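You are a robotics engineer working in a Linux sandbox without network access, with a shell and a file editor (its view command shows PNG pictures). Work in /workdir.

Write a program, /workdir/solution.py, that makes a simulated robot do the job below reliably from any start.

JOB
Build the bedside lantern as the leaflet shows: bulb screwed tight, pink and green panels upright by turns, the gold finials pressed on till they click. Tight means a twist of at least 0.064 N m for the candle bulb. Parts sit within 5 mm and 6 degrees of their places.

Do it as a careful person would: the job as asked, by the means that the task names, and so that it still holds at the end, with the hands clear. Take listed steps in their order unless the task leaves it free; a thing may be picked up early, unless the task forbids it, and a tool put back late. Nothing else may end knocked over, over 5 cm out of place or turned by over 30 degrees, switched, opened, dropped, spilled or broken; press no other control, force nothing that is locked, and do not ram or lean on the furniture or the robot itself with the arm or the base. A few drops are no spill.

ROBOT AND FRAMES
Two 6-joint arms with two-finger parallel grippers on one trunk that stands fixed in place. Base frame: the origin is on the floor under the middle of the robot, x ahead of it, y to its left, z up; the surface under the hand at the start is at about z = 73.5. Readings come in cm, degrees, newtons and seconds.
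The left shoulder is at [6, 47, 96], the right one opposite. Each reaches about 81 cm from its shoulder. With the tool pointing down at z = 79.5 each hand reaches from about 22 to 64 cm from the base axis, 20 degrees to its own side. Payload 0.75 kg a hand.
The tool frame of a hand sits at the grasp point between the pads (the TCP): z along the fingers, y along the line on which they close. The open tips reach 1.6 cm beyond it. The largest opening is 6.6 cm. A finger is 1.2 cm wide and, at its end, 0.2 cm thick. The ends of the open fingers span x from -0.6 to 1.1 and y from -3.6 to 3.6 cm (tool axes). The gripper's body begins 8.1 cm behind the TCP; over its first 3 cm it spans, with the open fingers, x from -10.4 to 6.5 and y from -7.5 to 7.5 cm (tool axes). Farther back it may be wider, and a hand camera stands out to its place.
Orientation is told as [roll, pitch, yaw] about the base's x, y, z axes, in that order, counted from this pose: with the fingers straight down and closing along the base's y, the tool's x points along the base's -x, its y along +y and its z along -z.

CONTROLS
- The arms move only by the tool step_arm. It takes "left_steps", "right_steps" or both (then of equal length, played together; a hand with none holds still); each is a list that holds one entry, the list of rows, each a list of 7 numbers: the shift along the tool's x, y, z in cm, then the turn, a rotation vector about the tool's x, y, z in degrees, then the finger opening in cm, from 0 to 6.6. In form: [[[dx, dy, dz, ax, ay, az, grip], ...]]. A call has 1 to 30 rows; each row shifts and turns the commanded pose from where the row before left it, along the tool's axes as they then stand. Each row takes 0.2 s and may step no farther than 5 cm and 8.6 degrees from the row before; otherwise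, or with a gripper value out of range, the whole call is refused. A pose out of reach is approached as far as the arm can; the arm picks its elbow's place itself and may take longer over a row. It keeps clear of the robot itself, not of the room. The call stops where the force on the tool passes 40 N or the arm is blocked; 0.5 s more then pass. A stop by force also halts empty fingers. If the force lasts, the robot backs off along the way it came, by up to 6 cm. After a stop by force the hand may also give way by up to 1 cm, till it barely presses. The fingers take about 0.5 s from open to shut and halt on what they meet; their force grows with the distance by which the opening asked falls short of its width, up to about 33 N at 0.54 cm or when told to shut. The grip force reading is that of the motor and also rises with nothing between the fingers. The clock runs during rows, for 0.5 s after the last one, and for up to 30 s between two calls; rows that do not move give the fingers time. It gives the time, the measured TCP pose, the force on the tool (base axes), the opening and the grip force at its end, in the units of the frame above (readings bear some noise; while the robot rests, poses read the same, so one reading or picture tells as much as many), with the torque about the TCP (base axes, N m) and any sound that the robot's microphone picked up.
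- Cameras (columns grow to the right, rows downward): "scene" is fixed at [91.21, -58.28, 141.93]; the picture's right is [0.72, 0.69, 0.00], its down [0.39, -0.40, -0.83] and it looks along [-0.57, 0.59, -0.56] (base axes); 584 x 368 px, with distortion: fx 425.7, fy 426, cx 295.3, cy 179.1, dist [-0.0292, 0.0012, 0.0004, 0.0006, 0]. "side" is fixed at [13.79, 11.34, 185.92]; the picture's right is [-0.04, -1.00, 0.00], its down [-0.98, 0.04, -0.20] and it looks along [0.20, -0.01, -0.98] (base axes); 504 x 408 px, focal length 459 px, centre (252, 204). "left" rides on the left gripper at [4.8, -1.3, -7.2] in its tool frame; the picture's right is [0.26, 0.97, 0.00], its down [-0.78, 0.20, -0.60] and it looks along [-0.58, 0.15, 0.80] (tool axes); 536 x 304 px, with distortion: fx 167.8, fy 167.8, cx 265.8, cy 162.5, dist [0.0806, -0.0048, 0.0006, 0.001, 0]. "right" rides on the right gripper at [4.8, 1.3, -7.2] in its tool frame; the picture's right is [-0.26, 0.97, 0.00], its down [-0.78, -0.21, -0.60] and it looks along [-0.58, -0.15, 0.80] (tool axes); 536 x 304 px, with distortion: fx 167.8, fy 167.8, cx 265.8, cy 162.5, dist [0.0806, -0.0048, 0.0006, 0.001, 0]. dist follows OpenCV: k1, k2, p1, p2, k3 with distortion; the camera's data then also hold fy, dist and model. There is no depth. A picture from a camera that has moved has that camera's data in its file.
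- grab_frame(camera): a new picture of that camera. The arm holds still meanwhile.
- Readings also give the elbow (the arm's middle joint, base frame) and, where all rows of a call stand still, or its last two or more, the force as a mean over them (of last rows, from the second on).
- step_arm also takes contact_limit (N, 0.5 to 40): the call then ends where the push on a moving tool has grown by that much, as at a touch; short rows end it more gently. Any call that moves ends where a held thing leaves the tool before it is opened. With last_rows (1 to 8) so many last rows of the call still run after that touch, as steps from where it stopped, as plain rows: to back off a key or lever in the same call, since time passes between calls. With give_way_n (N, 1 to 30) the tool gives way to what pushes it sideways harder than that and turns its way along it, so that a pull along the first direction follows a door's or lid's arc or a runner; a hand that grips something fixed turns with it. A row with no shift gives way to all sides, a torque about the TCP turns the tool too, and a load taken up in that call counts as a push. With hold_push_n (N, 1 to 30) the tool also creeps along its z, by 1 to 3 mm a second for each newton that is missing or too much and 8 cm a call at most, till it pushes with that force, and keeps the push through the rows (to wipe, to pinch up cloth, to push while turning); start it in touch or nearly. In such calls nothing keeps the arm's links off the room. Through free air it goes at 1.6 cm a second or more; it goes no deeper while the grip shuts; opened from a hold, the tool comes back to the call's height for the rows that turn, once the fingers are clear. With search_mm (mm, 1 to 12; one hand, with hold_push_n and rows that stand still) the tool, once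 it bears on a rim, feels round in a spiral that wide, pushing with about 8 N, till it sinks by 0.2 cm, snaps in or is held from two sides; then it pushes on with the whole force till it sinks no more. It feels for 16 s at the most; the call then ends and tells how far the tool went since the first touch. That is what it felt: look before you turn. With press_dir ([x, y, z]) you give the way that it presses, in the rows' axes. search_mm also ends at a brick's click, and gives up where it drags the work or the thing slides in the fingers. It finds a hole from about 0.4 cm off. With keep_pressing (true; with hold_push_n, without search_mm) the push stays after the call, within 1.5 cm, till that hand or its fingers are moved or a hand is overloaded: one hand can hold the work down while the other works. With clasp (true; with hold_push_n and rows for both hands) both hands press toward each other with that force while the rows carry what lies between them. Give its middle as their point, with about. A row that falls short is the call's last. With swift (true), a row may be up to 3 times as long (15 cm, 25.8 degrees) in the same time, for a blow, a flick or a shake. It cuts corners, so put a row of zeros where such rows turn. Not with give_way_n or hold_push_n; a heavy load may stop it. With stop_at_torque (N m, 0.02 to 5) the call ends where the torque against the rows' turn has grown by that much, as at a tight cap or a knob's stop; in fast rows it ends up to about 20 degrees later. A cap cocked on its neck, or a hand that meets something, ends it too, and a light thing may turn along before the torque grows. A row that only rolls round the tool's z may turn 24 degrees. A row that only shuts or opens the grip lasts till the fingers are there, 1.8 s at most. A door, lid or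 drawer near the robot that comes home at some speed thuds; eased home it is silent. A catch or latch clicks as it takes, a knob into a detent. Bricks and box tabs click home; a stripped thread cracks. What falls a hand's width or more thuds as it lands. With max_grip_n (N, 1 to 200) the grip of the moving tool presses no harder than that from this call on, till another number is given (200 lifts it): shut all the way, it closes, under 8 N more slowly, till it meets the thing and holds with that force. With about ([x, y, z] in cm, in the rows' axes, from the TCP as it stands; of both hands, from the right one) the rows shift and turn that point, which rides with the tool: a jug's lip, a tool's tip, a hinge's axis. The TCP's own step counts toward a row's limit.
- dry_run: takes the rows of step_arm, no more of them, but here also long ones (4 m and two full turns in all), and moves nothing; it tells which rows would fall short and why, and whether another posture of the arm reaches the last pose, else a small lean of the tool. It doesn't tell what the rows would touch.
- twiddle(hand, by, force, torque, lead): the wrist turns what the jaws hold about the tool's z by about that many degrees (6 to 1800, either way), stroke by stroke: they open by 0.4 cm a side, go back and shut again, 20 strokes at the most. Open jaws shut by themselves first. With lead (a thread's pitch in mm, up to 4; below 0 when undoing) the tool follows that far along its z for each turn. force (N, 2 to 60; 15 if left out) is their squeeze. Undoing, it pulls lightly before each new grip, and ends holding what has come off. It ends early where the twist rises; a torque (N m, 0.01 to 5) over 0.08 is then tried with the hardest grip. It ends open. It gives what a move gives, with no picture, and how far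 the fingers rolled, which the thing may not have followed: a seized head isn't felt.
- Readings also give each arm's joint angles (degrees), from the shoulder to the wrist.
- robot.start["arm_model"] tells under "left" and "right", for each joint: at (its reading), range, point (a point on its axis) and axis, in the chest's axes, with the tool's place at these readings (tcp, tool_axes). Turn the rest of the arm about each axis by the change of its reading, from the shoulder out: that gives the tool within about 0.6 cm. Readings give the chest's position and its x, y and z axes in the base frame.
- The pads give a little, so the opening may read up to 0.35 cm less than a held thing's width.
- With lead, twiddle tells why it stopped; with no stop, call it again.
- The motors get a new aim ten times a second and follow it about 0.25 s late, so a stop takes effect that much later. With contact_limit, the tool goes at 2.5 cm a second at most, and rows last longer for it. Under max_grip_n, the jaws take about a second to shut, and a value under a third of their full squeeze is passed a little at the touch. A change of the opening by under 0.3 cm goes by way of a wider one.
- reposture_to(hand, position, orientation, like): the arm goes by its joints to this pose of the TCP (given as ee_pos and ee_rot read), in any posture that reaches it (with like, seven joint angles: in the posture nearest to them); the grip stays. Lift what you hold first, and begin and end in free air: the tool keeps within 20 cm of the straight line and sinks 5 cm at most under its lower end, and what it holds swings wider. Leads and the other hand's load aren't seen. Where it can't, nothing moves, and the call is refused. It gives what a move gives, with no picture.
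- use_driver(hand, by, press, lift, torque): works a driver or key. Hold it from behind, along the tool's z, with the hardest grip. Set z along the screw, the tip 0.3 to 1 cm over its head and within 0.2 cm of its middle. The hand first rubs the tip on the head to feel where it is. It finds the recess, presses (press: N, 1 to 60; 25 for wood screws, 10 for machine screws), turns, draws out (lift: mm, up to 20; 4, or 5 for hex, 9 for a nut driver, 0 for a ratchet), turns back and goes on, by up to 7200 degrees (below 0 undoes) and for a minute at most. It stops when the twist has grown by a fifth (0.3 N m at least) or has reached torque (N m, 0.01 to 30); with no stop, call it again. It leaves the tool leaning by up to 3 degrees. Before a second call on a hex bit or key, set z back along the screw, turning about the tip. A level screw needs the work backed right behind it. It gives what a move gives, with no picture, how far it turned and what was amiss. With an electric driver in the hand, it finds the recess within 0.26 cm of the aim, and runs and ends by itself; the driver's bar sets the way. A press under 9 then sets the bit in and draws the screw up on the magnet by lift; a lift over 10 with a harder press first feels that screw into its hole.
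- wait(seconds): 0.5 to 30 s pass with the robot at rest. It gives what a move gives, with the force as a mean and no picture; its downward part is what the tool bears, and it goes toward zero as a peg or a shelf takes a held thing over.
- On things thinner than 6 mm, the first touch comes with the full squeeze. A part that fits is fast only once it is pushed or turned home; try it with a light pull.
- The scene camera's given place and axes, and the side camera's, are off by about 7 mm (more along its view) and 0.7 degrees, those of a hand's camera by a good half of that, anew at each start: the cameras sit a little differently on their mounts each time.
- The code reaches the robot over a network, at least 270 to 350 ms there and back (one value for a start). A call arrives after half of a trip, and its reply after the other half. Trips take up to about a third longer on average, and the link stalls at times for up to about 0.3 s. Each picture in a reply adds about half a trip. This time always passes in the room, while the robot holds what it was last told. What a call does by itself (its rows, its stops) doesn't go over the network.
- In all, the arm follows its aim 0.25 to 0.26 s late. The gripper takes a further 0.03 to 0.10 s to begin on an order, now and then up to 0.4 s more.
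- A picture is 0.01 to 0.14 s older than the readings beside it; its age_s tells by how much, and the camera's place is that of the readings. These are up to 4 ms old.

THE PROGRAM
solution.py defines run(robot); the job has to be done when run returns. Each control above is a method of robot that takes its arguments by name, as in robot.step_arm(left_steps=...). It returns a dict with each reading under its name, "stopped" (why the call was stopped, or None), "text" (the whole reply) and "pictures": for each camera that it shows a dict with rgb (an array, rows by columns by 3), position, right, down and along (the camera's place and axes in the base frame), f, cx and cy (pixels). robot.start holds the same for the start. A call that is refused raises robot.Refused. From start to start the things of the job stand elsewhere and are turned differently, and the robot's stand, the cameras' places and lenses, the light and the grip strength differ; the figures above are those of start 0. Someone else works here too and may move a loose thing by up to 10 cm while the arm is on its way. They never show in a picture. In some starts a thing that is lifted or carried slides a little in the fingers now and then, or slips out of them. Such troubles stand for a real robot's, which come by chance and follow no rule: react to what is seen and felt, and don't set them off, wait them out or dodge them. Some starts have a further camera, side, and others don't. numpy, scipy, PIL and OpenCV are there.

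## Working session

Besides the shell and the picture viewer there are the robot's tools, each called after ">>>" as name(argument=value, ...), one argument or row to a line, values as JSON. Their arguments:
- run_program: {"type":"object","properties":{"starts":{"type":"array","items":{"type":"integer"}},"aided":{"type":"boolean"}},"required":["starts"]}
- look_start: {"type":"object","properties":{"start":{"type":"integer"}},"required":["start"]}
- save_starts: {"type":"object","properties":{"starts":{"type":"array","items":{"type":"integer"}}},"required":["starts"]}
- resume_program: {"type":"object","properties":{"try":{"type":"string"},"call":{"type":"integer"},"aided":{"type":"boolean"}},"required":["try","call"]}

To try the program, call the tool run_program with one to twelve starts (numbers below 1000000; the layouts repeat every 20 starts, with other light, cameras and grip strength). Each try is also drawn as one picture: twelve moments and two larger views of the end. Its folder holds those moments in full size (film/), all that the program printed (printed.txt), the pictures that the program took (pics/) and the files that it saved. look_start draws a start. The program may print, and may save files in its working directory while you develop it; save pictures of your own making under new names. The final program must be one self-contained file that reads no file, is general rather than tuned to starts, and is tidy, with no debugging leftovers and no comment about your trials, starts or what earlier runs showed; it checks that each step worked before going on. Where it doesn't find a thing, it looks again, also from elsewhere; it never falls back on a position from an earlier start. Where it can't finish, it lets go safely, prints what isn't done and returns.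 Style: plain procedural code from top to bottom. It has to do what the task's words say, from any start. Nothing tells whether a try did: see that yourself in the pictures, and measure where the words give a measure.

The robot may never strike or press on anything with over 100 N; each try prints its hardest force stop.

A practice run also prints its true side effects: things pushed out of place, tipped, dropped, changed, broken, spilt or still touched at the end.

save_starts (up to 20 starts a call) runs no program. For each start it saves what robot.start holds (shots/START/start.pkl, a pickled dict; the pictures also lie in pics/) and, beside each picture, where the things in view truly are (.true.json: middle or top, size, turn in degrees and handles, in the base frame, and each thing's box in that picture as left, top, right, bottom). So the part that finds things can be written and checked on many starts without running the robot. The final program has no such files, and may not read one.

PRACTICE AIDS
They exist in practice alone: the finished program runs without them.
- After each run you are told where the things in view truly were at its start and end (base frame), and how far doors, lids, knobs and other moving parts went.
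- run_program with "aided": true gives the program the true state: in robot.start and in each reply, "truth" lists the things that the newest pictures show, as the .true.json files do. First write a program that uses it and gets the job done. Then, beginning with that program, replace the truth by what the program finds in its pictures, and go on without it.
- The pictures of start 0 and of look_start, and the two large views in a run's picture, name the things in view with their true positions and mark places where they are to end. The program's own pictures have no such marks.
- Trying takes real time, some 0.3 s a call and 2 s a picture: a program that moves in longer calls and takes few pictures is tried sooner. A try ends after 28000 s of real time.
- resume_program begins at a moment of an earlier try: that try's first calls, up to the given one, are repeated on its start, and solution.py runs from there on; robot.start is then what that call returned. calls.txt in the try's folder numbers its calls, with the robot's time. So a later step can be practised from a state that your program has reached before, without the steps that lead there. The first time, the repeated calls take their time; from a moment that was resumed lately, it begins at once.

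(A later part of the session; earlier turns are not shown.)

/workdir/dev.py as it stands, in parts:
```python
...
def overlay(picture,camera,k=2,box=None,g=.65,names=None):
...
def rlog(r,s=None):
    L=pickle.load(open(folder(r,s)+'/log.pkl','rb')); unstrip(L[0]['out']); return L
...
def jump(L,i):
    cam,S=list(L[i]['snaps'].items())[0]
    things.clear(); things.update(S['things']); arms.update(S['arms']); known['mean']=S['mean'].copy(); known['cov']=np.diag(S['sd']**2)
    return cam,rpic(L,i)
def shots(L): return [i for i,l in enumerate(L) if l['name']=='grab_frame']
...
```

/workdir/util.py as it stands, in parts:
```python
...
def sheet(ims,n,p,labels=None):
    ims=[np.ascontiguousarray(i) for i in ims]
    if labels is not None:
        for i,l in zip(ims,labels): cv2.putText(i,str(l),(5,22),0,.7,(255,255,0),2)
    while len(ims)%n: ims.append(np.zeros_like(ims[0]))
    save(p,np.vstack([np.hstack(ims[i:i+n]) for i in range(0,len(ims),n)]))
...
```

View /workdir/v/a.png

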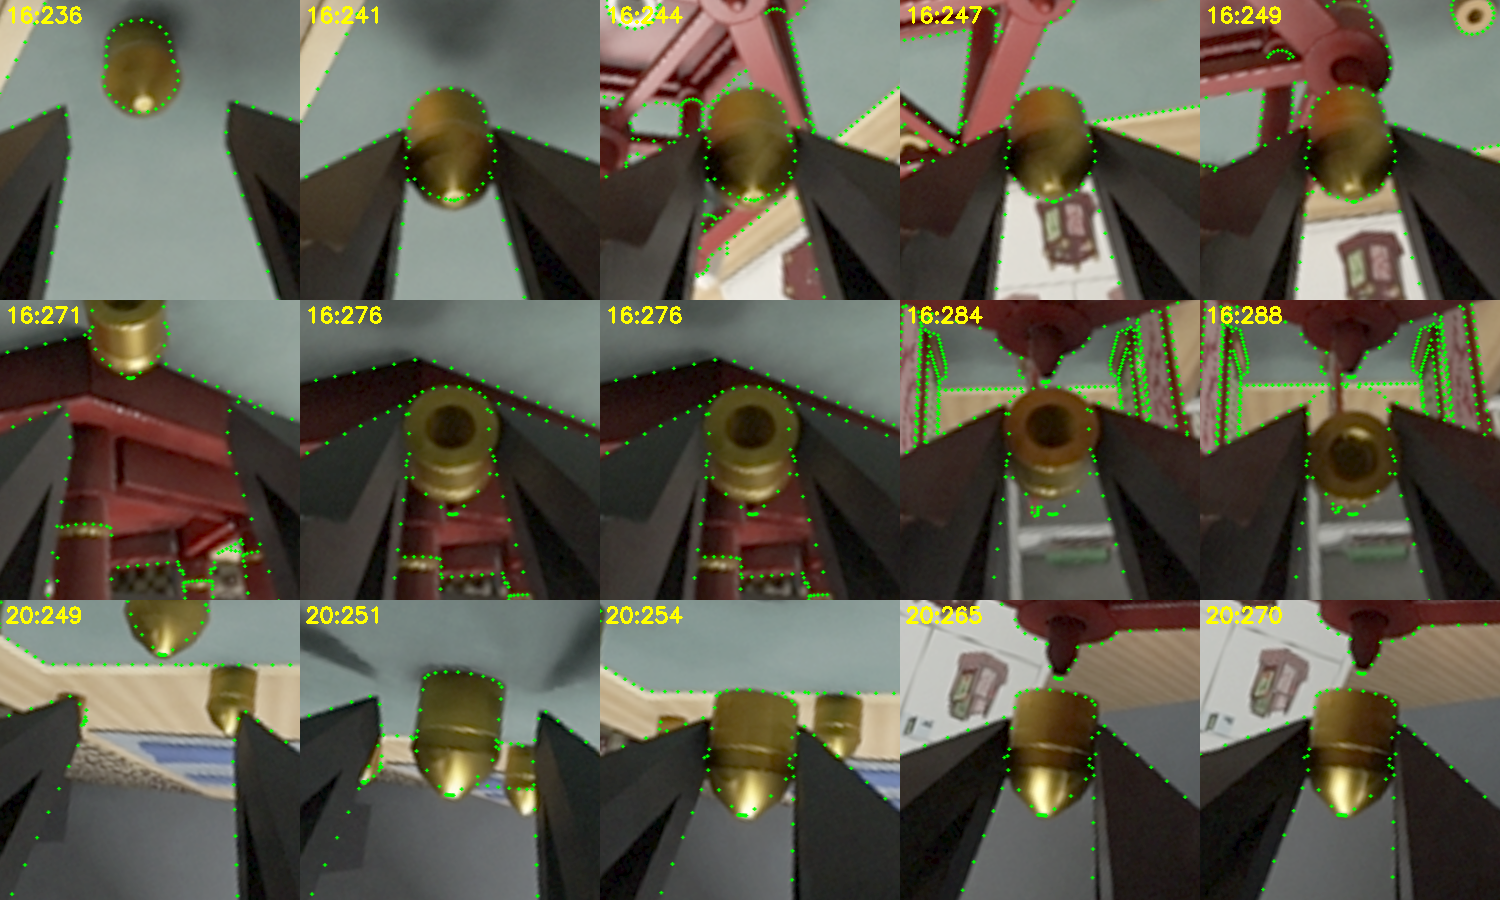

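```bash
cd /workdir && grep -v " find \| paper " runs/012_start16/notes.txt | awk '/^\[23[1-9]|^\[24|^\[25[0-1]/' | cut -c1-120; python - <<'E'
from dev import *
ims=[];lab=[]
for s,i in ((16,247),(16,249),(8,244),(20,222),(27,320),(29,239)):
    L=rlog(12,s); i=min(j for j in shots(L) if j>=i); cam,p=jump(L,i)
    ims.append(overlay(p,cam+' camera',2,(130,0,406,170))); lab.append(f'{s}:{i}')
sheet(ims,3,'v/a.png',lab)
E
```

```text
[231 380s] inspect finial 1 17/1.00
[231 380s] placed finial 1 [0.35 0.49 0.  ] 0.00
[231 380s] CHECKPOINT
[231 380s] plan 0.47 left finial 1  15.00
[234 390s] inspect finial 1 21/1.00
[236 394s] inspect finial 1 24/0.84
[238 396s] inspect finial 1 27/0.78
[238 396s] at finial 1 [-0.19 -0.02 -0.09]
[239 398s] opening 1.73
[241 400s] inspect finial 1 25/0.59
[241 400s] held [ 0.   -0.01 -0.01  0.04  0.05 -0.01]
[244 406s] inspect finial 1 21/0.44 crown 99/0.93
[244 406s] again 0.70 [ 0.18 -0.02 -0.63 -0.07  1.49  0.06]
[247 411s] inspect finial 1 25/0.71 crown 117/0.81
[249 414s] inspect finial 1 26/0.62 crown 104/0.64
[249 414s] hover [-0.03 -0.09 -0.09] 0.48 [ 0.2  -0.04 -0.62 -0.19  0.95  0.15]
[250 416s] lower 0.75 [ 0.11 -0.24  0.98] [ 1.4 -1.4  6.5]
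[251 418s] lower 0.25 [ 0.23 -0.27  0.55] [ 1.8 -2.   6.8]
```

View /workdir/v/a.png

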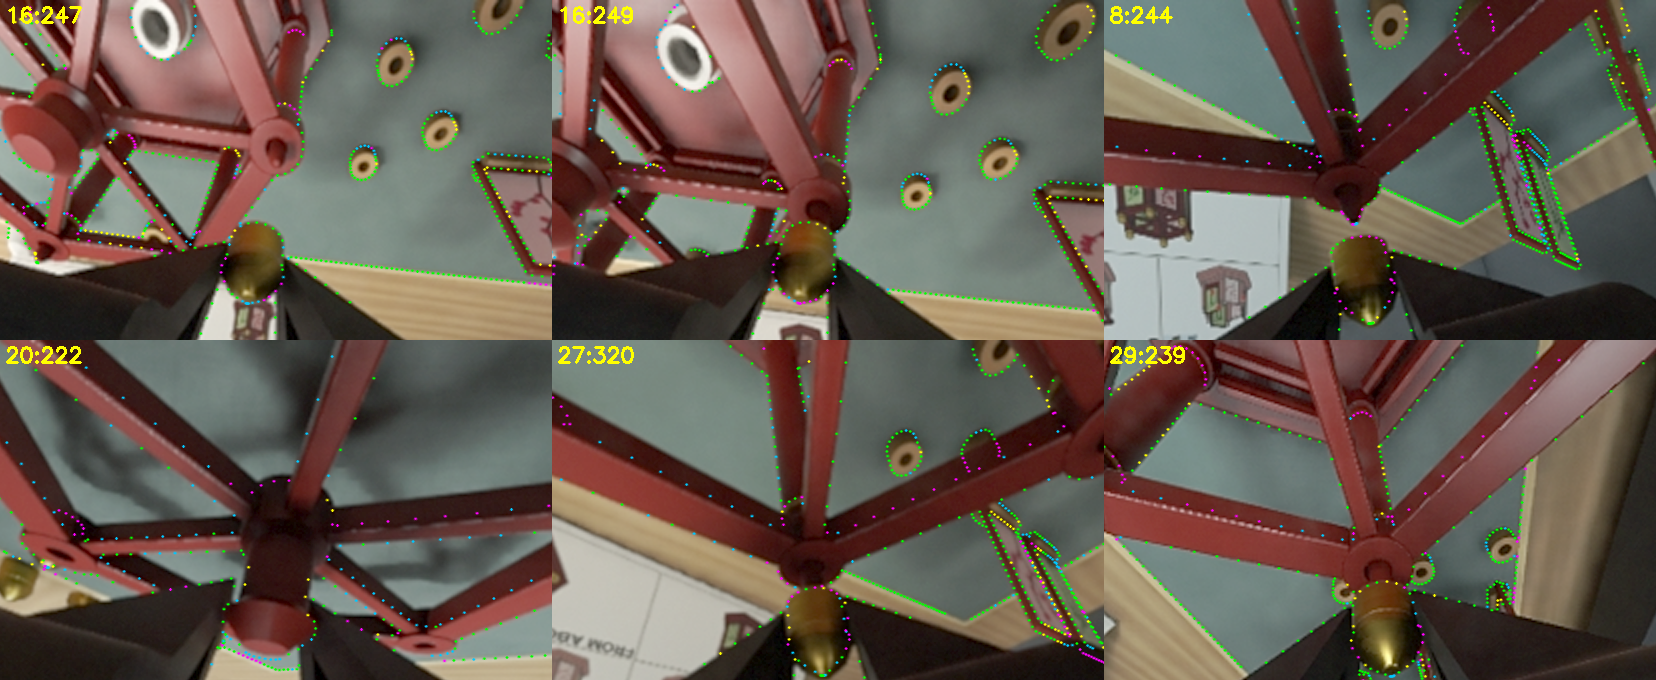

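```bash
cd /workdir && wc -l src/*.py && cat src/p1.py src/p2.py
```

```text
  108 src/p1.py
   99 src/p2.py
  283 src/p3.py
  193 src/p4.py
  271 src/p5.py
  339 src/p6.py
  306 src/p7.py
 1599 total
"""Builds the bedside lantern: bulb, posts, pink panels, green panels, crown, finials.

Lengths are in cm and poses are 4 x 4 matrices in the robot's base frame.  One Kalman filter
holds the poses of all things and the errors of the arms and cameras; every picture corrects it
by matching the outlines of solid models to the colour edges that it shows.
"""
import itertools

import cv2
import numpy as np
from scipy.spatial import ConvexHull, KDTree
from scipy.spatial.transform import Rotation

# ---------------------------------------------------------------- poses

X, Y, Z = np.eye(3)
DEG = np.pi / 180


def shift(x=0.0, y=0.0, z=0.0):
    pose = np.eye(4)
    pose[:3, 3] = x, y, z
    return pose


def turn(vector):
    """Pose that turns by a rotation vector given in radians."""
    pose = np.eye(4)
    pose[:3, :3] = cv2.Rodrigues(np.asarray(vector, float))[0]
    return pose


def spin(degrees):
    return turn(Z * degrees * DEG)


def pitch(degrees):
    return turn(Y * degrees * DEG)


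def inverse(pose):
    return np.linalg.inv(pose)


def apply(pose, points):
    return np.asarray(points, float) @ pose[:3, :3].T + pose[:3, 3]


def rotation_of(pose):
    return Rotation.from_matrix(pose[:3, :3]).as_rotvec()


def heading(vector):
    return np.arctan2(vector[1], vector[0]) / DEG


def length(vectors):
    return np.linalg.norm(vectors, axis=-1)


def unit(vectors):
    return vectors / (length(vectors)[..., None] + 1e-12)


# ---------------------------------------------------------------- arms

SIDES = ("left", "right")
SIGN = {"left": -1, "right": 1}
SHOULDER = {"left": np.array([6.0, 47, 96]), "right": np.array([6.0, -47, 96])}
LINKS = np.array([[0, 0, 0], [5.955, 0, 30], [0, 0, 30], [0, 0, 0], [0, 0, 0], [0, 0, 20]])
LINK_MASS = np.array([0, 0.8, 0.7, 0, 0, 0.9])
DOWN = np.diag([-1.0, 1, -1, 1])


def chain(side, angles):
    """Tool pose at these joint angles, each joint's twist, and the weight that turns each joint."""
    pose, axes, points = shift(*SHOULDER[side]), [], []
    for angle, axis, link in zip(angles, [Z * SIGN[side], Y, Y, Z * SIGN[side], Y, Z * SIGN[side]], LINKS):
        axes.append(pose[:3, :3] @ axis)
        points.append(pose[:3, 3])
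        pose = pose @ turn(axis * angle) @ shift(*link)
    axes, points = np.array(axes), np.array(points)
    middles = (points + np.vstack([points[1:], pose[:3, 3]])) / 2
    levers = np.array([LINK_MASS[k:] @ (middles[k:] - points[k]) for k in range(6)])
    load = (np.cross(levers, -Z) * axes).sum(1) / 100
    return pose, np.hstack([np.cross(points, axes), axes]).T, load


def joints_for(side, pose):
    """Joint angles that put the tool at this pose, elbow up."""
    upper, fore, bend = length(LINKS[1]), LINKS[2, 2], np.arctan2(LINKS[1, 0], LINKS[1, 2])
    wrist = apply(pose, -LINKS[5]) - SHOULDER[side]
    reach = length(wrist)
    rise = np.arccos(np.clip((upper ** 2 + reach ** 2 - fore ** 2) / (2 * upper * reach), -1, 1))
    elbow = np.arccos(np.clip((reach ** 2 - upper ** 2 - fore ** 2) / (2 * upper * fore), -1, 1)) + bend
    waist, lift = heading(wrist) * DEG, np.arccos(wrist[2] / reach) - rise - bend
    rest = (turn(Z * waist) @ turn(Y * (lift + elbow))).T @ pose
    roll, twist = np.arctan2(rest[1, 2], rest[0, 2]), np.arctan2(rest[2, 1], -rest[2, 0])
    sign = SIGN[side]
    return np.array([sign * waist, lift, elbow, sign * roll, np.arccos(np.clip(rest[2, 2], -1, 1)), sign * twist])


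def read_pose(reply, side):
    pose = shift(*reply[side + "_ee_pos"])
    pose[:3, :3] = Rotation.from_euler("xyz", reply[side + "_ee_rot"], degrees=True).as_matrix()
    return pose @ DOWN


# ---------------------------------------------------------------- shapes

COLOURS = {"red": (115, 25, 22), "teal": (85, 100, 93), "wood": (175, 135, 80), "cream": (195, 170, 110),
           "gold": (115, 85, 20), "white": (140, 135, 127), "pink": (150, 110, 108), "green": (120, 125, 75),
           "steel": (80, 88, 82), "black": (12, 12, 11), "other": (110, 105, 95)}
COLOUR_INDEX = {name: k for k, name in enumerate(COLOURS)}
CHROMA = np.array([[1, -1, 0], [0, 1, -1], [0.12, 0.12, 0.12]], np.float32)
PALETTE = np.array(list(COLOURS.values()), np.float32) @ CHROMA.T

PANELS = ("pink", "green")
MAT_TOP, TABLE_TOP = 74.4, 74.15
MAT_HALF = np.array([15.1, 42.6])
RING = 8.0
CORNERS = [spin(60 * k) @ shift(RING) for k in range(6)]
SLOTS = [spin(60 * k + 30) @ shift(RING * np.cos(30 * DEG)) @ spin(90) for k in range(6)]


def solid(colour, points, traced=True):
    """A convex piece: its faces, and samples of its edges with the normals of the two faces at each."""
    hull = ConvexHull(points)
    samples = []
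    for face, (corners, neighbours) in enumerate(zip(hull.simplices, hull.neighbors)):
        for k, other in enumerate(neighbours):
            normals = hull.equations[[face, other], :3]
            if face < other and normals[0] @ normals[1] < 0.99999:
                start, end = points[np.delete(corners, k)]
                count = int(length(end - start) / 0.6) + 1
                step = (end - start) / count
                along = start + (np.arange(count)[:, None] + 0.5) * step
                samples.append(np.hstack([along, np.tile([*step, *normals.ravel()], (count, 1))]))
    return {"colour": COLOUR_INDEX[colour], "faces": np.unique(hull.equations.round(6), axis=0),
            "edges": np.vstack(samples) if traced else np.zeros((0, 12)), "points": points,
            "cloud": np.vstack([points, np.vstack(samples)[:, :3]])}


def lathe(colour, profile, at=np.eye(4), sides=20, traced=True):
    angles = np.arange(sides) * 2 * np.pi / sides
    points = [[radius * np.cos(a), radius * np.sin(a), z] for radius, z in profile for a in angles]
    return solid(colour, apply(at, points), traced)


def block(colour, half_x, half_y, low, high, at=np.eye(4), traced=True):
    corners = list(itertools.product((-half_x, half_x), (-half_y, half_y), (low, high)))
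    return solid(colour, apply(at, corners), traced)


def finger(sign):
    """A finger, with its pad in the plane y = 0."""
    tip = np.array([[0.682, 0.06, 1.835], [-0.262, 0.002, 1.667], [1.441, 1.781, -2], [-1.591, 0.373, -2],
                    [1.441, 0.373, -2], [-0.8, 1.781, -2]])
    root = np.array([[x, y, z] for x in (-1.8, 1.7) for y, z in ((0.5, -2), (1.8, -2), (2.7, -3), (3.4, -6), (0.5, -6))])
    return [solid("black", tip * [1, sign, 1]), solid("black", root * [1, sign, 1], False)]


def panel(colour):
    return [block("red", 2.93, 0.21, 0, 13.5),
            *[block(colour, 2.5, 0.005, 1.2, 12.9, shift(0, y)) for y in (-0.21, 0.21)]]


def shape(solids):
    points = np.vstack([piece["points"] for piece in solids])
    cloud = np.vstack([piece["cloud"] for piece in solids])
    cloud = cloud[np.unique((cloud / 0.5).round(), axis=0, return_index=True)[1]]
    return {"solids": solids, "edges": np.vstack([piece["edges"] for piece in solids]),
            "piece": np.concatenate([np.full(len(piece["edges"]), k) for k, piece in enumerate(solids)]),
            "points": points, "cloud": cloud, "low": points.min(0), "high": points.max(0)}


SHAPES = {kind: shape(solids) for kind, solids in {
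    "mat": [block("teal", *MAT_HALF, -0.01, 0), block("cream", *(MAT_HALF + 1), -0.3, -0.01, traced=False),
            block("wood", *(MAT_HALF + [3, 15]), -2, -0.3, traced=False)],
    "base": [lathe("red", [(10.33, 0), (10.33, 1.86), (10.17, 2)], sides=6),
             lathe("white", [(1.34, 2), (1.34, 5.4)]), lathe("white", [(1.61, 2), (1.61, 3.3)]),
             *[lathe("red", [(0.92, 2), (0.92, 3.97)], corner) for corner in CORNERS],
             *[block("red", 3.1, 0.8, 2, 3.4, slot) for slot in SLOTS]],
    "crown": [*[lathe("red", [(1.08, 0.6), (1.08, 1.08)], corner) for corner in CORNERS],
              *[block("red", 3.6, 0.64, 0.85, 0.92, slot) for slot in SLOTS],
              *[block("red", 7.5, 0.33, 0.68, 0.78, spin(60 * k)) for k in range(3)],
              lathe("red", [(1.2, 0), (1.2, 1.1)]), lathe("red", [(0.8, 1), (0.8, 3)]),
              lathe("red", [(1.19, 3.1), (1.19, 3.3), (0.5, 3.97)])],
    "post": [lathe("red", [(0.42, 0), (0.42, 2)]), lathe("red", [(0.7, 1.96), (0.7, 13.76)]),
             lathe("red", [(0.32, 13.5), (0.32, 15.63), (0.08, 16.06)]),
             lathe("gold", [(0.73, 2.7), (0.73, 3.05)]), lathe("gold", [(0.73, 12.65), (0.73, 13.03)])],
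    "cup": [lathe("wood", [(1.06, 0), (1.06, 1.6)])],
    "pink": panel("pink"),
    "green": panel("green"),
    "stand": [block("wood", 2.47, 0.86, 0, 1.32)],
    "finial": [lathe("gold", [(0.81, 0), (0.81, 1.3)]), lathe("gold", [(0.89, 1.28), (0.66, 1.72), (0.08, 2.3)])],
    "bulb": [lathe("steel", [(0.62, 0), (0.62, 2.2)]),
             lathe("white", [(0.97, 2.2), (1.77, 4.2), (1.77, 5.8), (0.81, 8.2), (0.1, 8.85)])],
    "ring": [lathe("wood", [(1.45, 0), (1.45, 1.4)])],
    "hand": [block("black", 2.6, 7.5, -12, -8.1), block("black", 3.2, 3.2, -24, -12),
             block("black", 2.2, 2.8, -11, -7, shift(4.4)), block("black", 4.2, 2.6, -16, -9, shift(-6.3))],
    "forearm": [block("black", 3, 3, -30, 2)],
    "finger-": finger(-1),
    "finger+": finger(1),
}.items()}
```

```bash
cd /workdir && cat src/p3.py
```

```text
# ---------------------------------------------------------------- what is known

STATE_SIZE = 6 * 56
PLAY = np.array([0.06, 0.06, 0.06, 0.1, 0.1, 0.1])     # degrees of error that come and go in each joint
FADE = 10                                              # degrees of travel over which they change
known = {}      # the filter: "mean" and "cov" of the corrections to all poses
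things = {}     # name -> kind, parent, pose in the parent, and place in the filter
arms = {}       # side -> joint readings, commanded pose, opening and what the hand holds


def declare(name, spread, kind=None, parent=None, pose=np.eye(4), pivot=None):
    """Enters a thing into the filter, or enters it anew.

    The spread tells how unsure its pose is, along and about the parent's axes: 3 x cm, 3 x degrees."""
    taken = {thing["slot"].start for other, thing in things.items() if other != name}
    first = min(set(range(0, STATE_SIZE, 6)) - taken)
    slot, pivot = slice(first, first + 6), pose[:3, 3] if pivot is None else pivot
    things[name] = {"kind": kind, "parent": parent, "pivot": pivot, "pose": shift(*-pivot) @ pose, "slot": slot}
    known["mean"][slot] = known["cov"][slot] = known["cov"][:, slot] = 0
    loosen(name, spread)


def loosen(name, spread):
    slot = things[name]["slot"]
    known["cov"][slot, slot] += np.diag(spread) ** 2


def joint_errors(side, load):
    offset, flex, play = (known["mean"][things[f"{side} {what}"]["slot"]] for what in ("offset", "flex", "play"))
    return (offset + flex * load + play) * DEG


def locate(name):
    """True pose of a thing or hand, and how its twist follows from the filter's state."""
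    if name is None:
        return np.eye(4), np.zeros((6, STATE_SIZE))
    if name in SIDES:
        angles = arms[name]["angles"]
        load = chain(name, angles)[2]
        pose, twists, _ = chain(name, angles + joint_errors(name, load))
        jacobian = np.zeros((6, STATE_SIZE))
        for what, gain in (("offset", 1), ("flex", load), ("play", 1)):
            jacobian[:, things[f"{name} {what}"]["slot"]] = twists * gain * DEG
        return pose, jacobian
    thing = things[name]
    pose, jacobian = locate(thing["parent"])
    change = known["mean"][thing["slot"]]
    pose = pose @ shift(*thing["pivot"] + change[:3])
    axes = pose[:3, :3]
    jacobian[:, thing["slot"]] = np.block([[axes, np.cross(pose[:3, 3], axes.T).T * DEG], [0 * axes, axes * DEG]])
    return pose @ turn(change[3:] * DEG) @ thing["pose"], jacobian


def pose_of(name):
    return locate(name)[0]


def present(name):
    """Whether it is known where a thing is."""
    return name is None or name in SIDES or (name in things and present(things[name]["parent"]))


def bodies():
    return [name for name, thing in things.items() if thing["kind"] and present(name)]


def family(name):
    """A thing and all that rests on it."""
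    return [name] + [member for other in things if things[other]["parent"] == name for member in family(other)]


def carrier(name):
    """The hand that a thing rides on, if any."""
    parent = things[name]["parent"]
    return parent if parent in SIDES or parent is None else carrier(parent)


# ---------------------------------------------------------------- pictures

def camera_pose(picture):
    pose = shift(*picture["position"])
    pose[:3, :3] = np.transpose([picture["right"], picture["down"], picture["along"]])
    return pose


def project(picture, eye, points):
    """Pixels of these points, and which of them lie in the picture."""
    local = apply(inverse(eye), points)
    depth = np.maximum(local[..., 2], 1e-3)
    x, y = np.clip(local[..., 0] / depth, -2.2, 2.2), np.clip(local[..., 1] / depth, -2.2, 2.2)
    k1, k2, p1, p2, _ = picture["dist"] if picture.get("dist") is not None else np.zeros(5)
    r2 = x * x + y * y
    gain = 1 + k1 * r2 + k2 * r2 * r2
    u = picture["f"] * (x * gain + 2 * p1 * x * y + p2 * (r2 + 2 * x * x)) + picture["cx"]
    v = picture.get("fy", picture["f"]) * (y * gain + p1 * (r2 + 2 * y * y) + 2 * p2 * x * y) + picture["cy"]
    height, width = picture["rgb"].shape[:2]
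    inside = (local[..., 2] > 1) & (u > 2) & (u < width - 3) & (v > 2) & (v < height - 3)
    return np.stack([u, v], -1).astype(np.float32), inside


def sample(image, pixels):
    return cv2.remap(image, pixels[..., 0], pixels[..., 1], cv2.INTER_CUBIC, borderMode=cv2.BORDER_REPLICATE)


def ramp(value, low, high):
    return np.clip((value - low) / (high - low), 0, 1)


def likeness(chroma, colour):
    """How surely each pixel has this colour."""
    warm, yellow, light = np.moveaxis(chroma, -1, 0)
    total = light / CHROMA[2, 0] + 30
    warm, yellow = warm / total, yellow / total
    if colour == "teal":
        return ramp(warm, -0.005, -0.025) * ramp(yellow, 0.1, 0.07)
    if colour == "red":
        return ramp(warm - 1.2 * yellow, 0.015, 0.05)
    if colour == "pink":
        return ramp(warm - 1.2 * yellow, 0.015, 0.05) * ramp(warm, 0.26, 0.18)
    if colour == "green":
        return ramp(yellow, 0.06, 0.09) * ramp(warm, 0.035, 0.015)
    if colour == "white":
        return ramp(abs(warm), 0.04, 0.02) * ramp(yellow, 0.07, 0.045) * ramp(total, 300, 420)
    if colour == "wood":
        return ramp(yellow, 0.08, 0.11) * ramp(warm, 0.05, 0.08) * ramp(warm, 0.25, 0.2)
    return ramp(yellow - 0.5 * warm, 0.09, 0.14) * ramp(warm, -0.02, 0.02)


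def cast(origin, targets, poses):
    """For rays from origin through targets: where each first meets a body (1 at the target), and its colour."""
    nearest = np.full(len(targets), np.inf)
    colour = np.full(len(targets), COLOUR_INDEX["other"])
    for name, pose in poses.items():
        model = SHAPES[things[name]["kind"]]
        start = apply(inverse(pose), origin)
        rays = (targets - origin) @ pose[:3, :3] + 1e-12
        ends = (model["low"] - start) / rays, (model["high"] - start) / rays
        close = np.flatnonzero(np.minimum(*ends).max(1) <= np.maximum(*ends).min(1))
        for piece in model["solids"] if len(close) else ():
            slope = rays[close] @ piece["faces"][:, :3].T + 1e-12
            reach = -(piece["faces"] @ [*start, 1]) / slope
            enter, leave = np.where(slope < 0, reach, -np.inf).max(1), np.where(slope > 0, reach, np.inf).min(1)
            hit = (enter < leave) & (enter > 0) & (enter < nearest[close])
            nearest[close[hit]], colour[close[hit]] = enter[hit], piece["colour"]
    return nearest, colour


def outlines(picture, eye, names):
    """Samples of the outlines that the named bodies should show, with the colour step across each."""
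    poses = {name: pose_of(name) for name in bodies()}
    origin, columns = eye[:3, 3], []
    for k, name in enumerate(names):
        model, pose = SHAPES[things[name]["kind"]], poses[name]
        point, step, first, second = np.split(model["edges"], 4, axis=1)
        ray = point - apply(inverse(pose), origin)
        rim = (ray * first).sum(1) * (ray * second).sum(1) < 0
        rim[rim] = project(picture, eye, apply(pose, point[rim]))[1]
        across = np.cross(step[rim], unit(ray[rim]))
        normal = unit(across * np.sign((across * (first + second)[rim]).sum(1))[:, None])
        colour = np.array([piece["colour"] for piece in model["solids"]])[model["piece"][rim]]
        columns.append((np.full(rim.sum(), k), point[rim], normal, length(across), colour,
                        apply(pose, point[rim]), normal @ pose[:3, :3].T))
    owner, point, normal, span, colour, world, outward = (np.concatenate(column) for column in zip(*columns))
    pixel = 0.01 / (length(project(picture, eye, world + 0.01 * outward)[0] - project(picture, eye, world)[0]) + 1e-6)
    probes = world + np.array([-0.8, 0.8, -2.4, 2.4])[:, None, None] * outward * pixel[:, None]
    depth, seen = (result.reshape(4, -1) for result in cast(origin, probes.reshape(-1, 3), poses))
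    behind = (depth - 1) * length(world - origin)
    step = PALETTE[seen[0]] - PALETTE[seen[1]]
    paper = np.array([COLOUR_INDEX.get(things[name]["kind"], -1) for name in names])[owner]
    own = ((seen[0] == colour) & (behind[0] > -1.5)) | ((seen[0] == paper) & (behind[0] > -5))
    keep = own & (behind[1] > -0.6) & (length(step) > 22)
    weight = np.minimum(span / pixel, 4) / 4 * np.where((seen[0] == seen[2]) & (seen[1] == seen[3]), 1, 0.25)
    edges = {"owner": owner, "point": point, "normal": normal, "pixel": pixel, "weight": weight,
             "step": step / (length(step)[:, None] ** 2 + 1e-6), "inner": seen[0], "outer": seen[1]}
    return {key: value[keep] for key, value in edges.items()}


def place_edges(edges, names, camera):
    """The samples as they now lie, and how a change of the state would shift each across its outline."""
    eye, eye_jacobian = locate(camera)
    poses, jacobians = (np.array(column) for column in zip(*map(locate, names)))
    poses = poses[edges["owner"]]
    world = np.einsum("nij,nj->ni", poses[:, :3, :3], edges["point"]) + poses[:, :3, 3]
    outward = np.einsum("nij,nj->ni", poses[:, :3, :3], edges["normal"])
    levers = np.hstack([outward, np.cross(world, outward)]) / edges["pixel"][:, None]
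    rows = np.zeros((len(world), STATE_SIZE))
    for k, jacobian in enumerate(jacobians):
        rows[edges["owner"] == k] = levers[edges["owner"] == k] @ (jacobian - eye_jacobian)
    return eye, world, outward * edges["pixel"][:, None], rows


def seek_edges(picture, eye, world, outward, edges, radius):
    """How many pixels outward of each sample its colour step lies, and whether there is one."""
    offsets = np.linspace(-1, 1, 33) * radius[:, None]
    half = np.maximum(0.8, radius / 12)[:, None]
    inner, outer = (sample(picture["chroma"], project(picture, eye, world[:, None] + at[..., None] * outward[:, None])[0])
                    for at in (offsets - half, offsets + half))
    response = np.einsum("nsc,nc->ns", inner - outer, edges["step"])
    peaks = np.zeros_like(response)
    peaks[:, 1:-1] = response[:, 1:-1] * (response[:, 1:-1] >= np.maximum(response[:, :-2], response[:, 2:]))
    peaks /= 0.25 + np.maximum(inner[..., 2], outer[..., 2]) / 48
    best = np.argmax(np.minimum(peaks, 0.3 + 0.2 * peaks) * np.exp(-0.7 * np.linspace(-1, 1, 33) ** 2), 1)
    offset, peak = offsets[np.arange(len(world)), best], peaks[np.arange(len(world)), best]
    inside = sample(picture["chroma"], project(picture, eye, (world + (offset[:, None] - 3) * outward)[None])[0])[0]
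    return offset, (peak > 0.1) & ((edges["inner"] != COLOUR_INDEX["teal"]) | (likeness(inside, "teal") > 0.3))


def correct(picture, camera, names):
    """Corrects the filter by a picture, seeking the outlines widely at first and then ever more narrowly."""
    prior, cov = known["mean"].copy(), known["cov"]
    drift = np.inf
    for scale in (2.5, 1.6, 1.0, 0.6, 0.35, 0.2, 0, 0, 0):
        if drift > 1.5:
            edges, drift = outlines(picture, pose_of(camera), names), 0
        if len(edges["owner"]) == 0:
            return {}
        eye, world, outward, rows = place_edges(edges, names, camera)
        used = np.flatnonzero(abs(rows).sum(0) * np.diag(cov) > 0)
        rows, gain = rows[:, used], cov[:, used]
        radius = np.clip(scale * np.sqrt(abs((rows @ gain[used]) * rows).sum(1)), 2.5, 36)
        offset, found = seek_edges(picture, eye, world, outward, edges, radius)
        target, miss = offset + rows @ (known["mean"] - prior)[used], offset
        for softness in (0.6, 0.35, 0.25):
            weight = found * edges["weight"] / ((softness * radius) ** 2 + miss ** 2) / 2
            information = rows.T @ (rows * weight[:, None])
            mix = gain @ np.linalg.inv(np.eye(len(used)) + information @ gain[used])
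            change = mix @ (rows.T @ (weight * target))
            miss = target - rows @ change[used]
        known["mean"] = prior + change
        moved = np.percentile(abs(miss - offset), 99)
        drift += moved
        if radius.max() == 2.5 and moved < 0.25:
            break
    cov = cov - mix @ information @ gain.T
    known["cov"] = (cov + cov.T) / 2
    good = edges["weight"] * found * (abs(miss) < 1.2)
    due, met = (np.bincount(edges["owner"], amount, len(names)) for amount in (edges["weight"], good))
    return {name: (due[k], met[k] / due[k]) for k, name in enumerate(names) if due[k] > 0}


def prepare(picture, camera):
    """Adds the colour differences to a picture."""
    rgb = cv2.GaussianBlur(picture["rgb"].astype(np.float32), (0, 0), 0.5)
    return {**picture, "camera": camera, "chroma": rgb @ CHROMA.T}


def take_readings(reply):
    for side in SIDES:
        arm = arms[side]
        arm["read"] = read_pose(reply, side)
        arm["opening"] = reply[side + "_opening"]
        arm["force"] = np.array(reply[side + "_contact_force"])
        set_angles(side, joints_for(side, arm["read"]))
        for sign, mark in ((-1, "-"), (1, "+")):
            things[f"{side} finger{mark}"]["pivot"] = Y * sign * arm["opening"] / 2


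def set_angles(side, angles):
    """Takes new joint readings; the play that was measured in the joints fades as they move."""
    arm, slot = arms[side], things[side + " play"]["slot"]
    kept = np.exp(-abs(angles - arm.get("angles", angles)).max() / (FADE * DEG))
    arm["angles"] = angles
    known["mean"][slot] *= kept
    known["cov"][slot] *= kept
    known["cov"][:, slot] *= kept
    loosen(side + " play", PLAY * np.sqrt(1 - kept ** 2))


def set_up(start):
    things.clear()
    known.update(mean=np.zeros(STATE_SIZE), cov=np.zeros((STATE_SIZE, STATE_SIZE)), clicks=0, busy="right", done=set(), faint=[])
    for side in SIDES:
        mount = inverse(read_pose(start, side)) @ camera_pose(start["pictures"][side])
        arms[side] = {"mount": mount, "held": None, "grip": 6.6, "way": np.ones(6), "trim": np.zeros((2, 6)), "aim": None}
        declare(side + " offset", [0.6, 0.6, 0.8, 2, 2, 3])
        declare(side + " flex", [0, 0.2, 0.2, 0.5, 0.5, 0])
        declare(side + " play", PLAY)
        declare(side + " camera", [0.35, 0.35, 0.6, 0.4, 0.4, 0.4], parent=side, pose=mount)
        for mark in "-+":
            declare(f"{side} finger{mark}", [0, 0.02, 0, 0, 0, 0], "finger" + mark, side)
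    take_readings(start)
```

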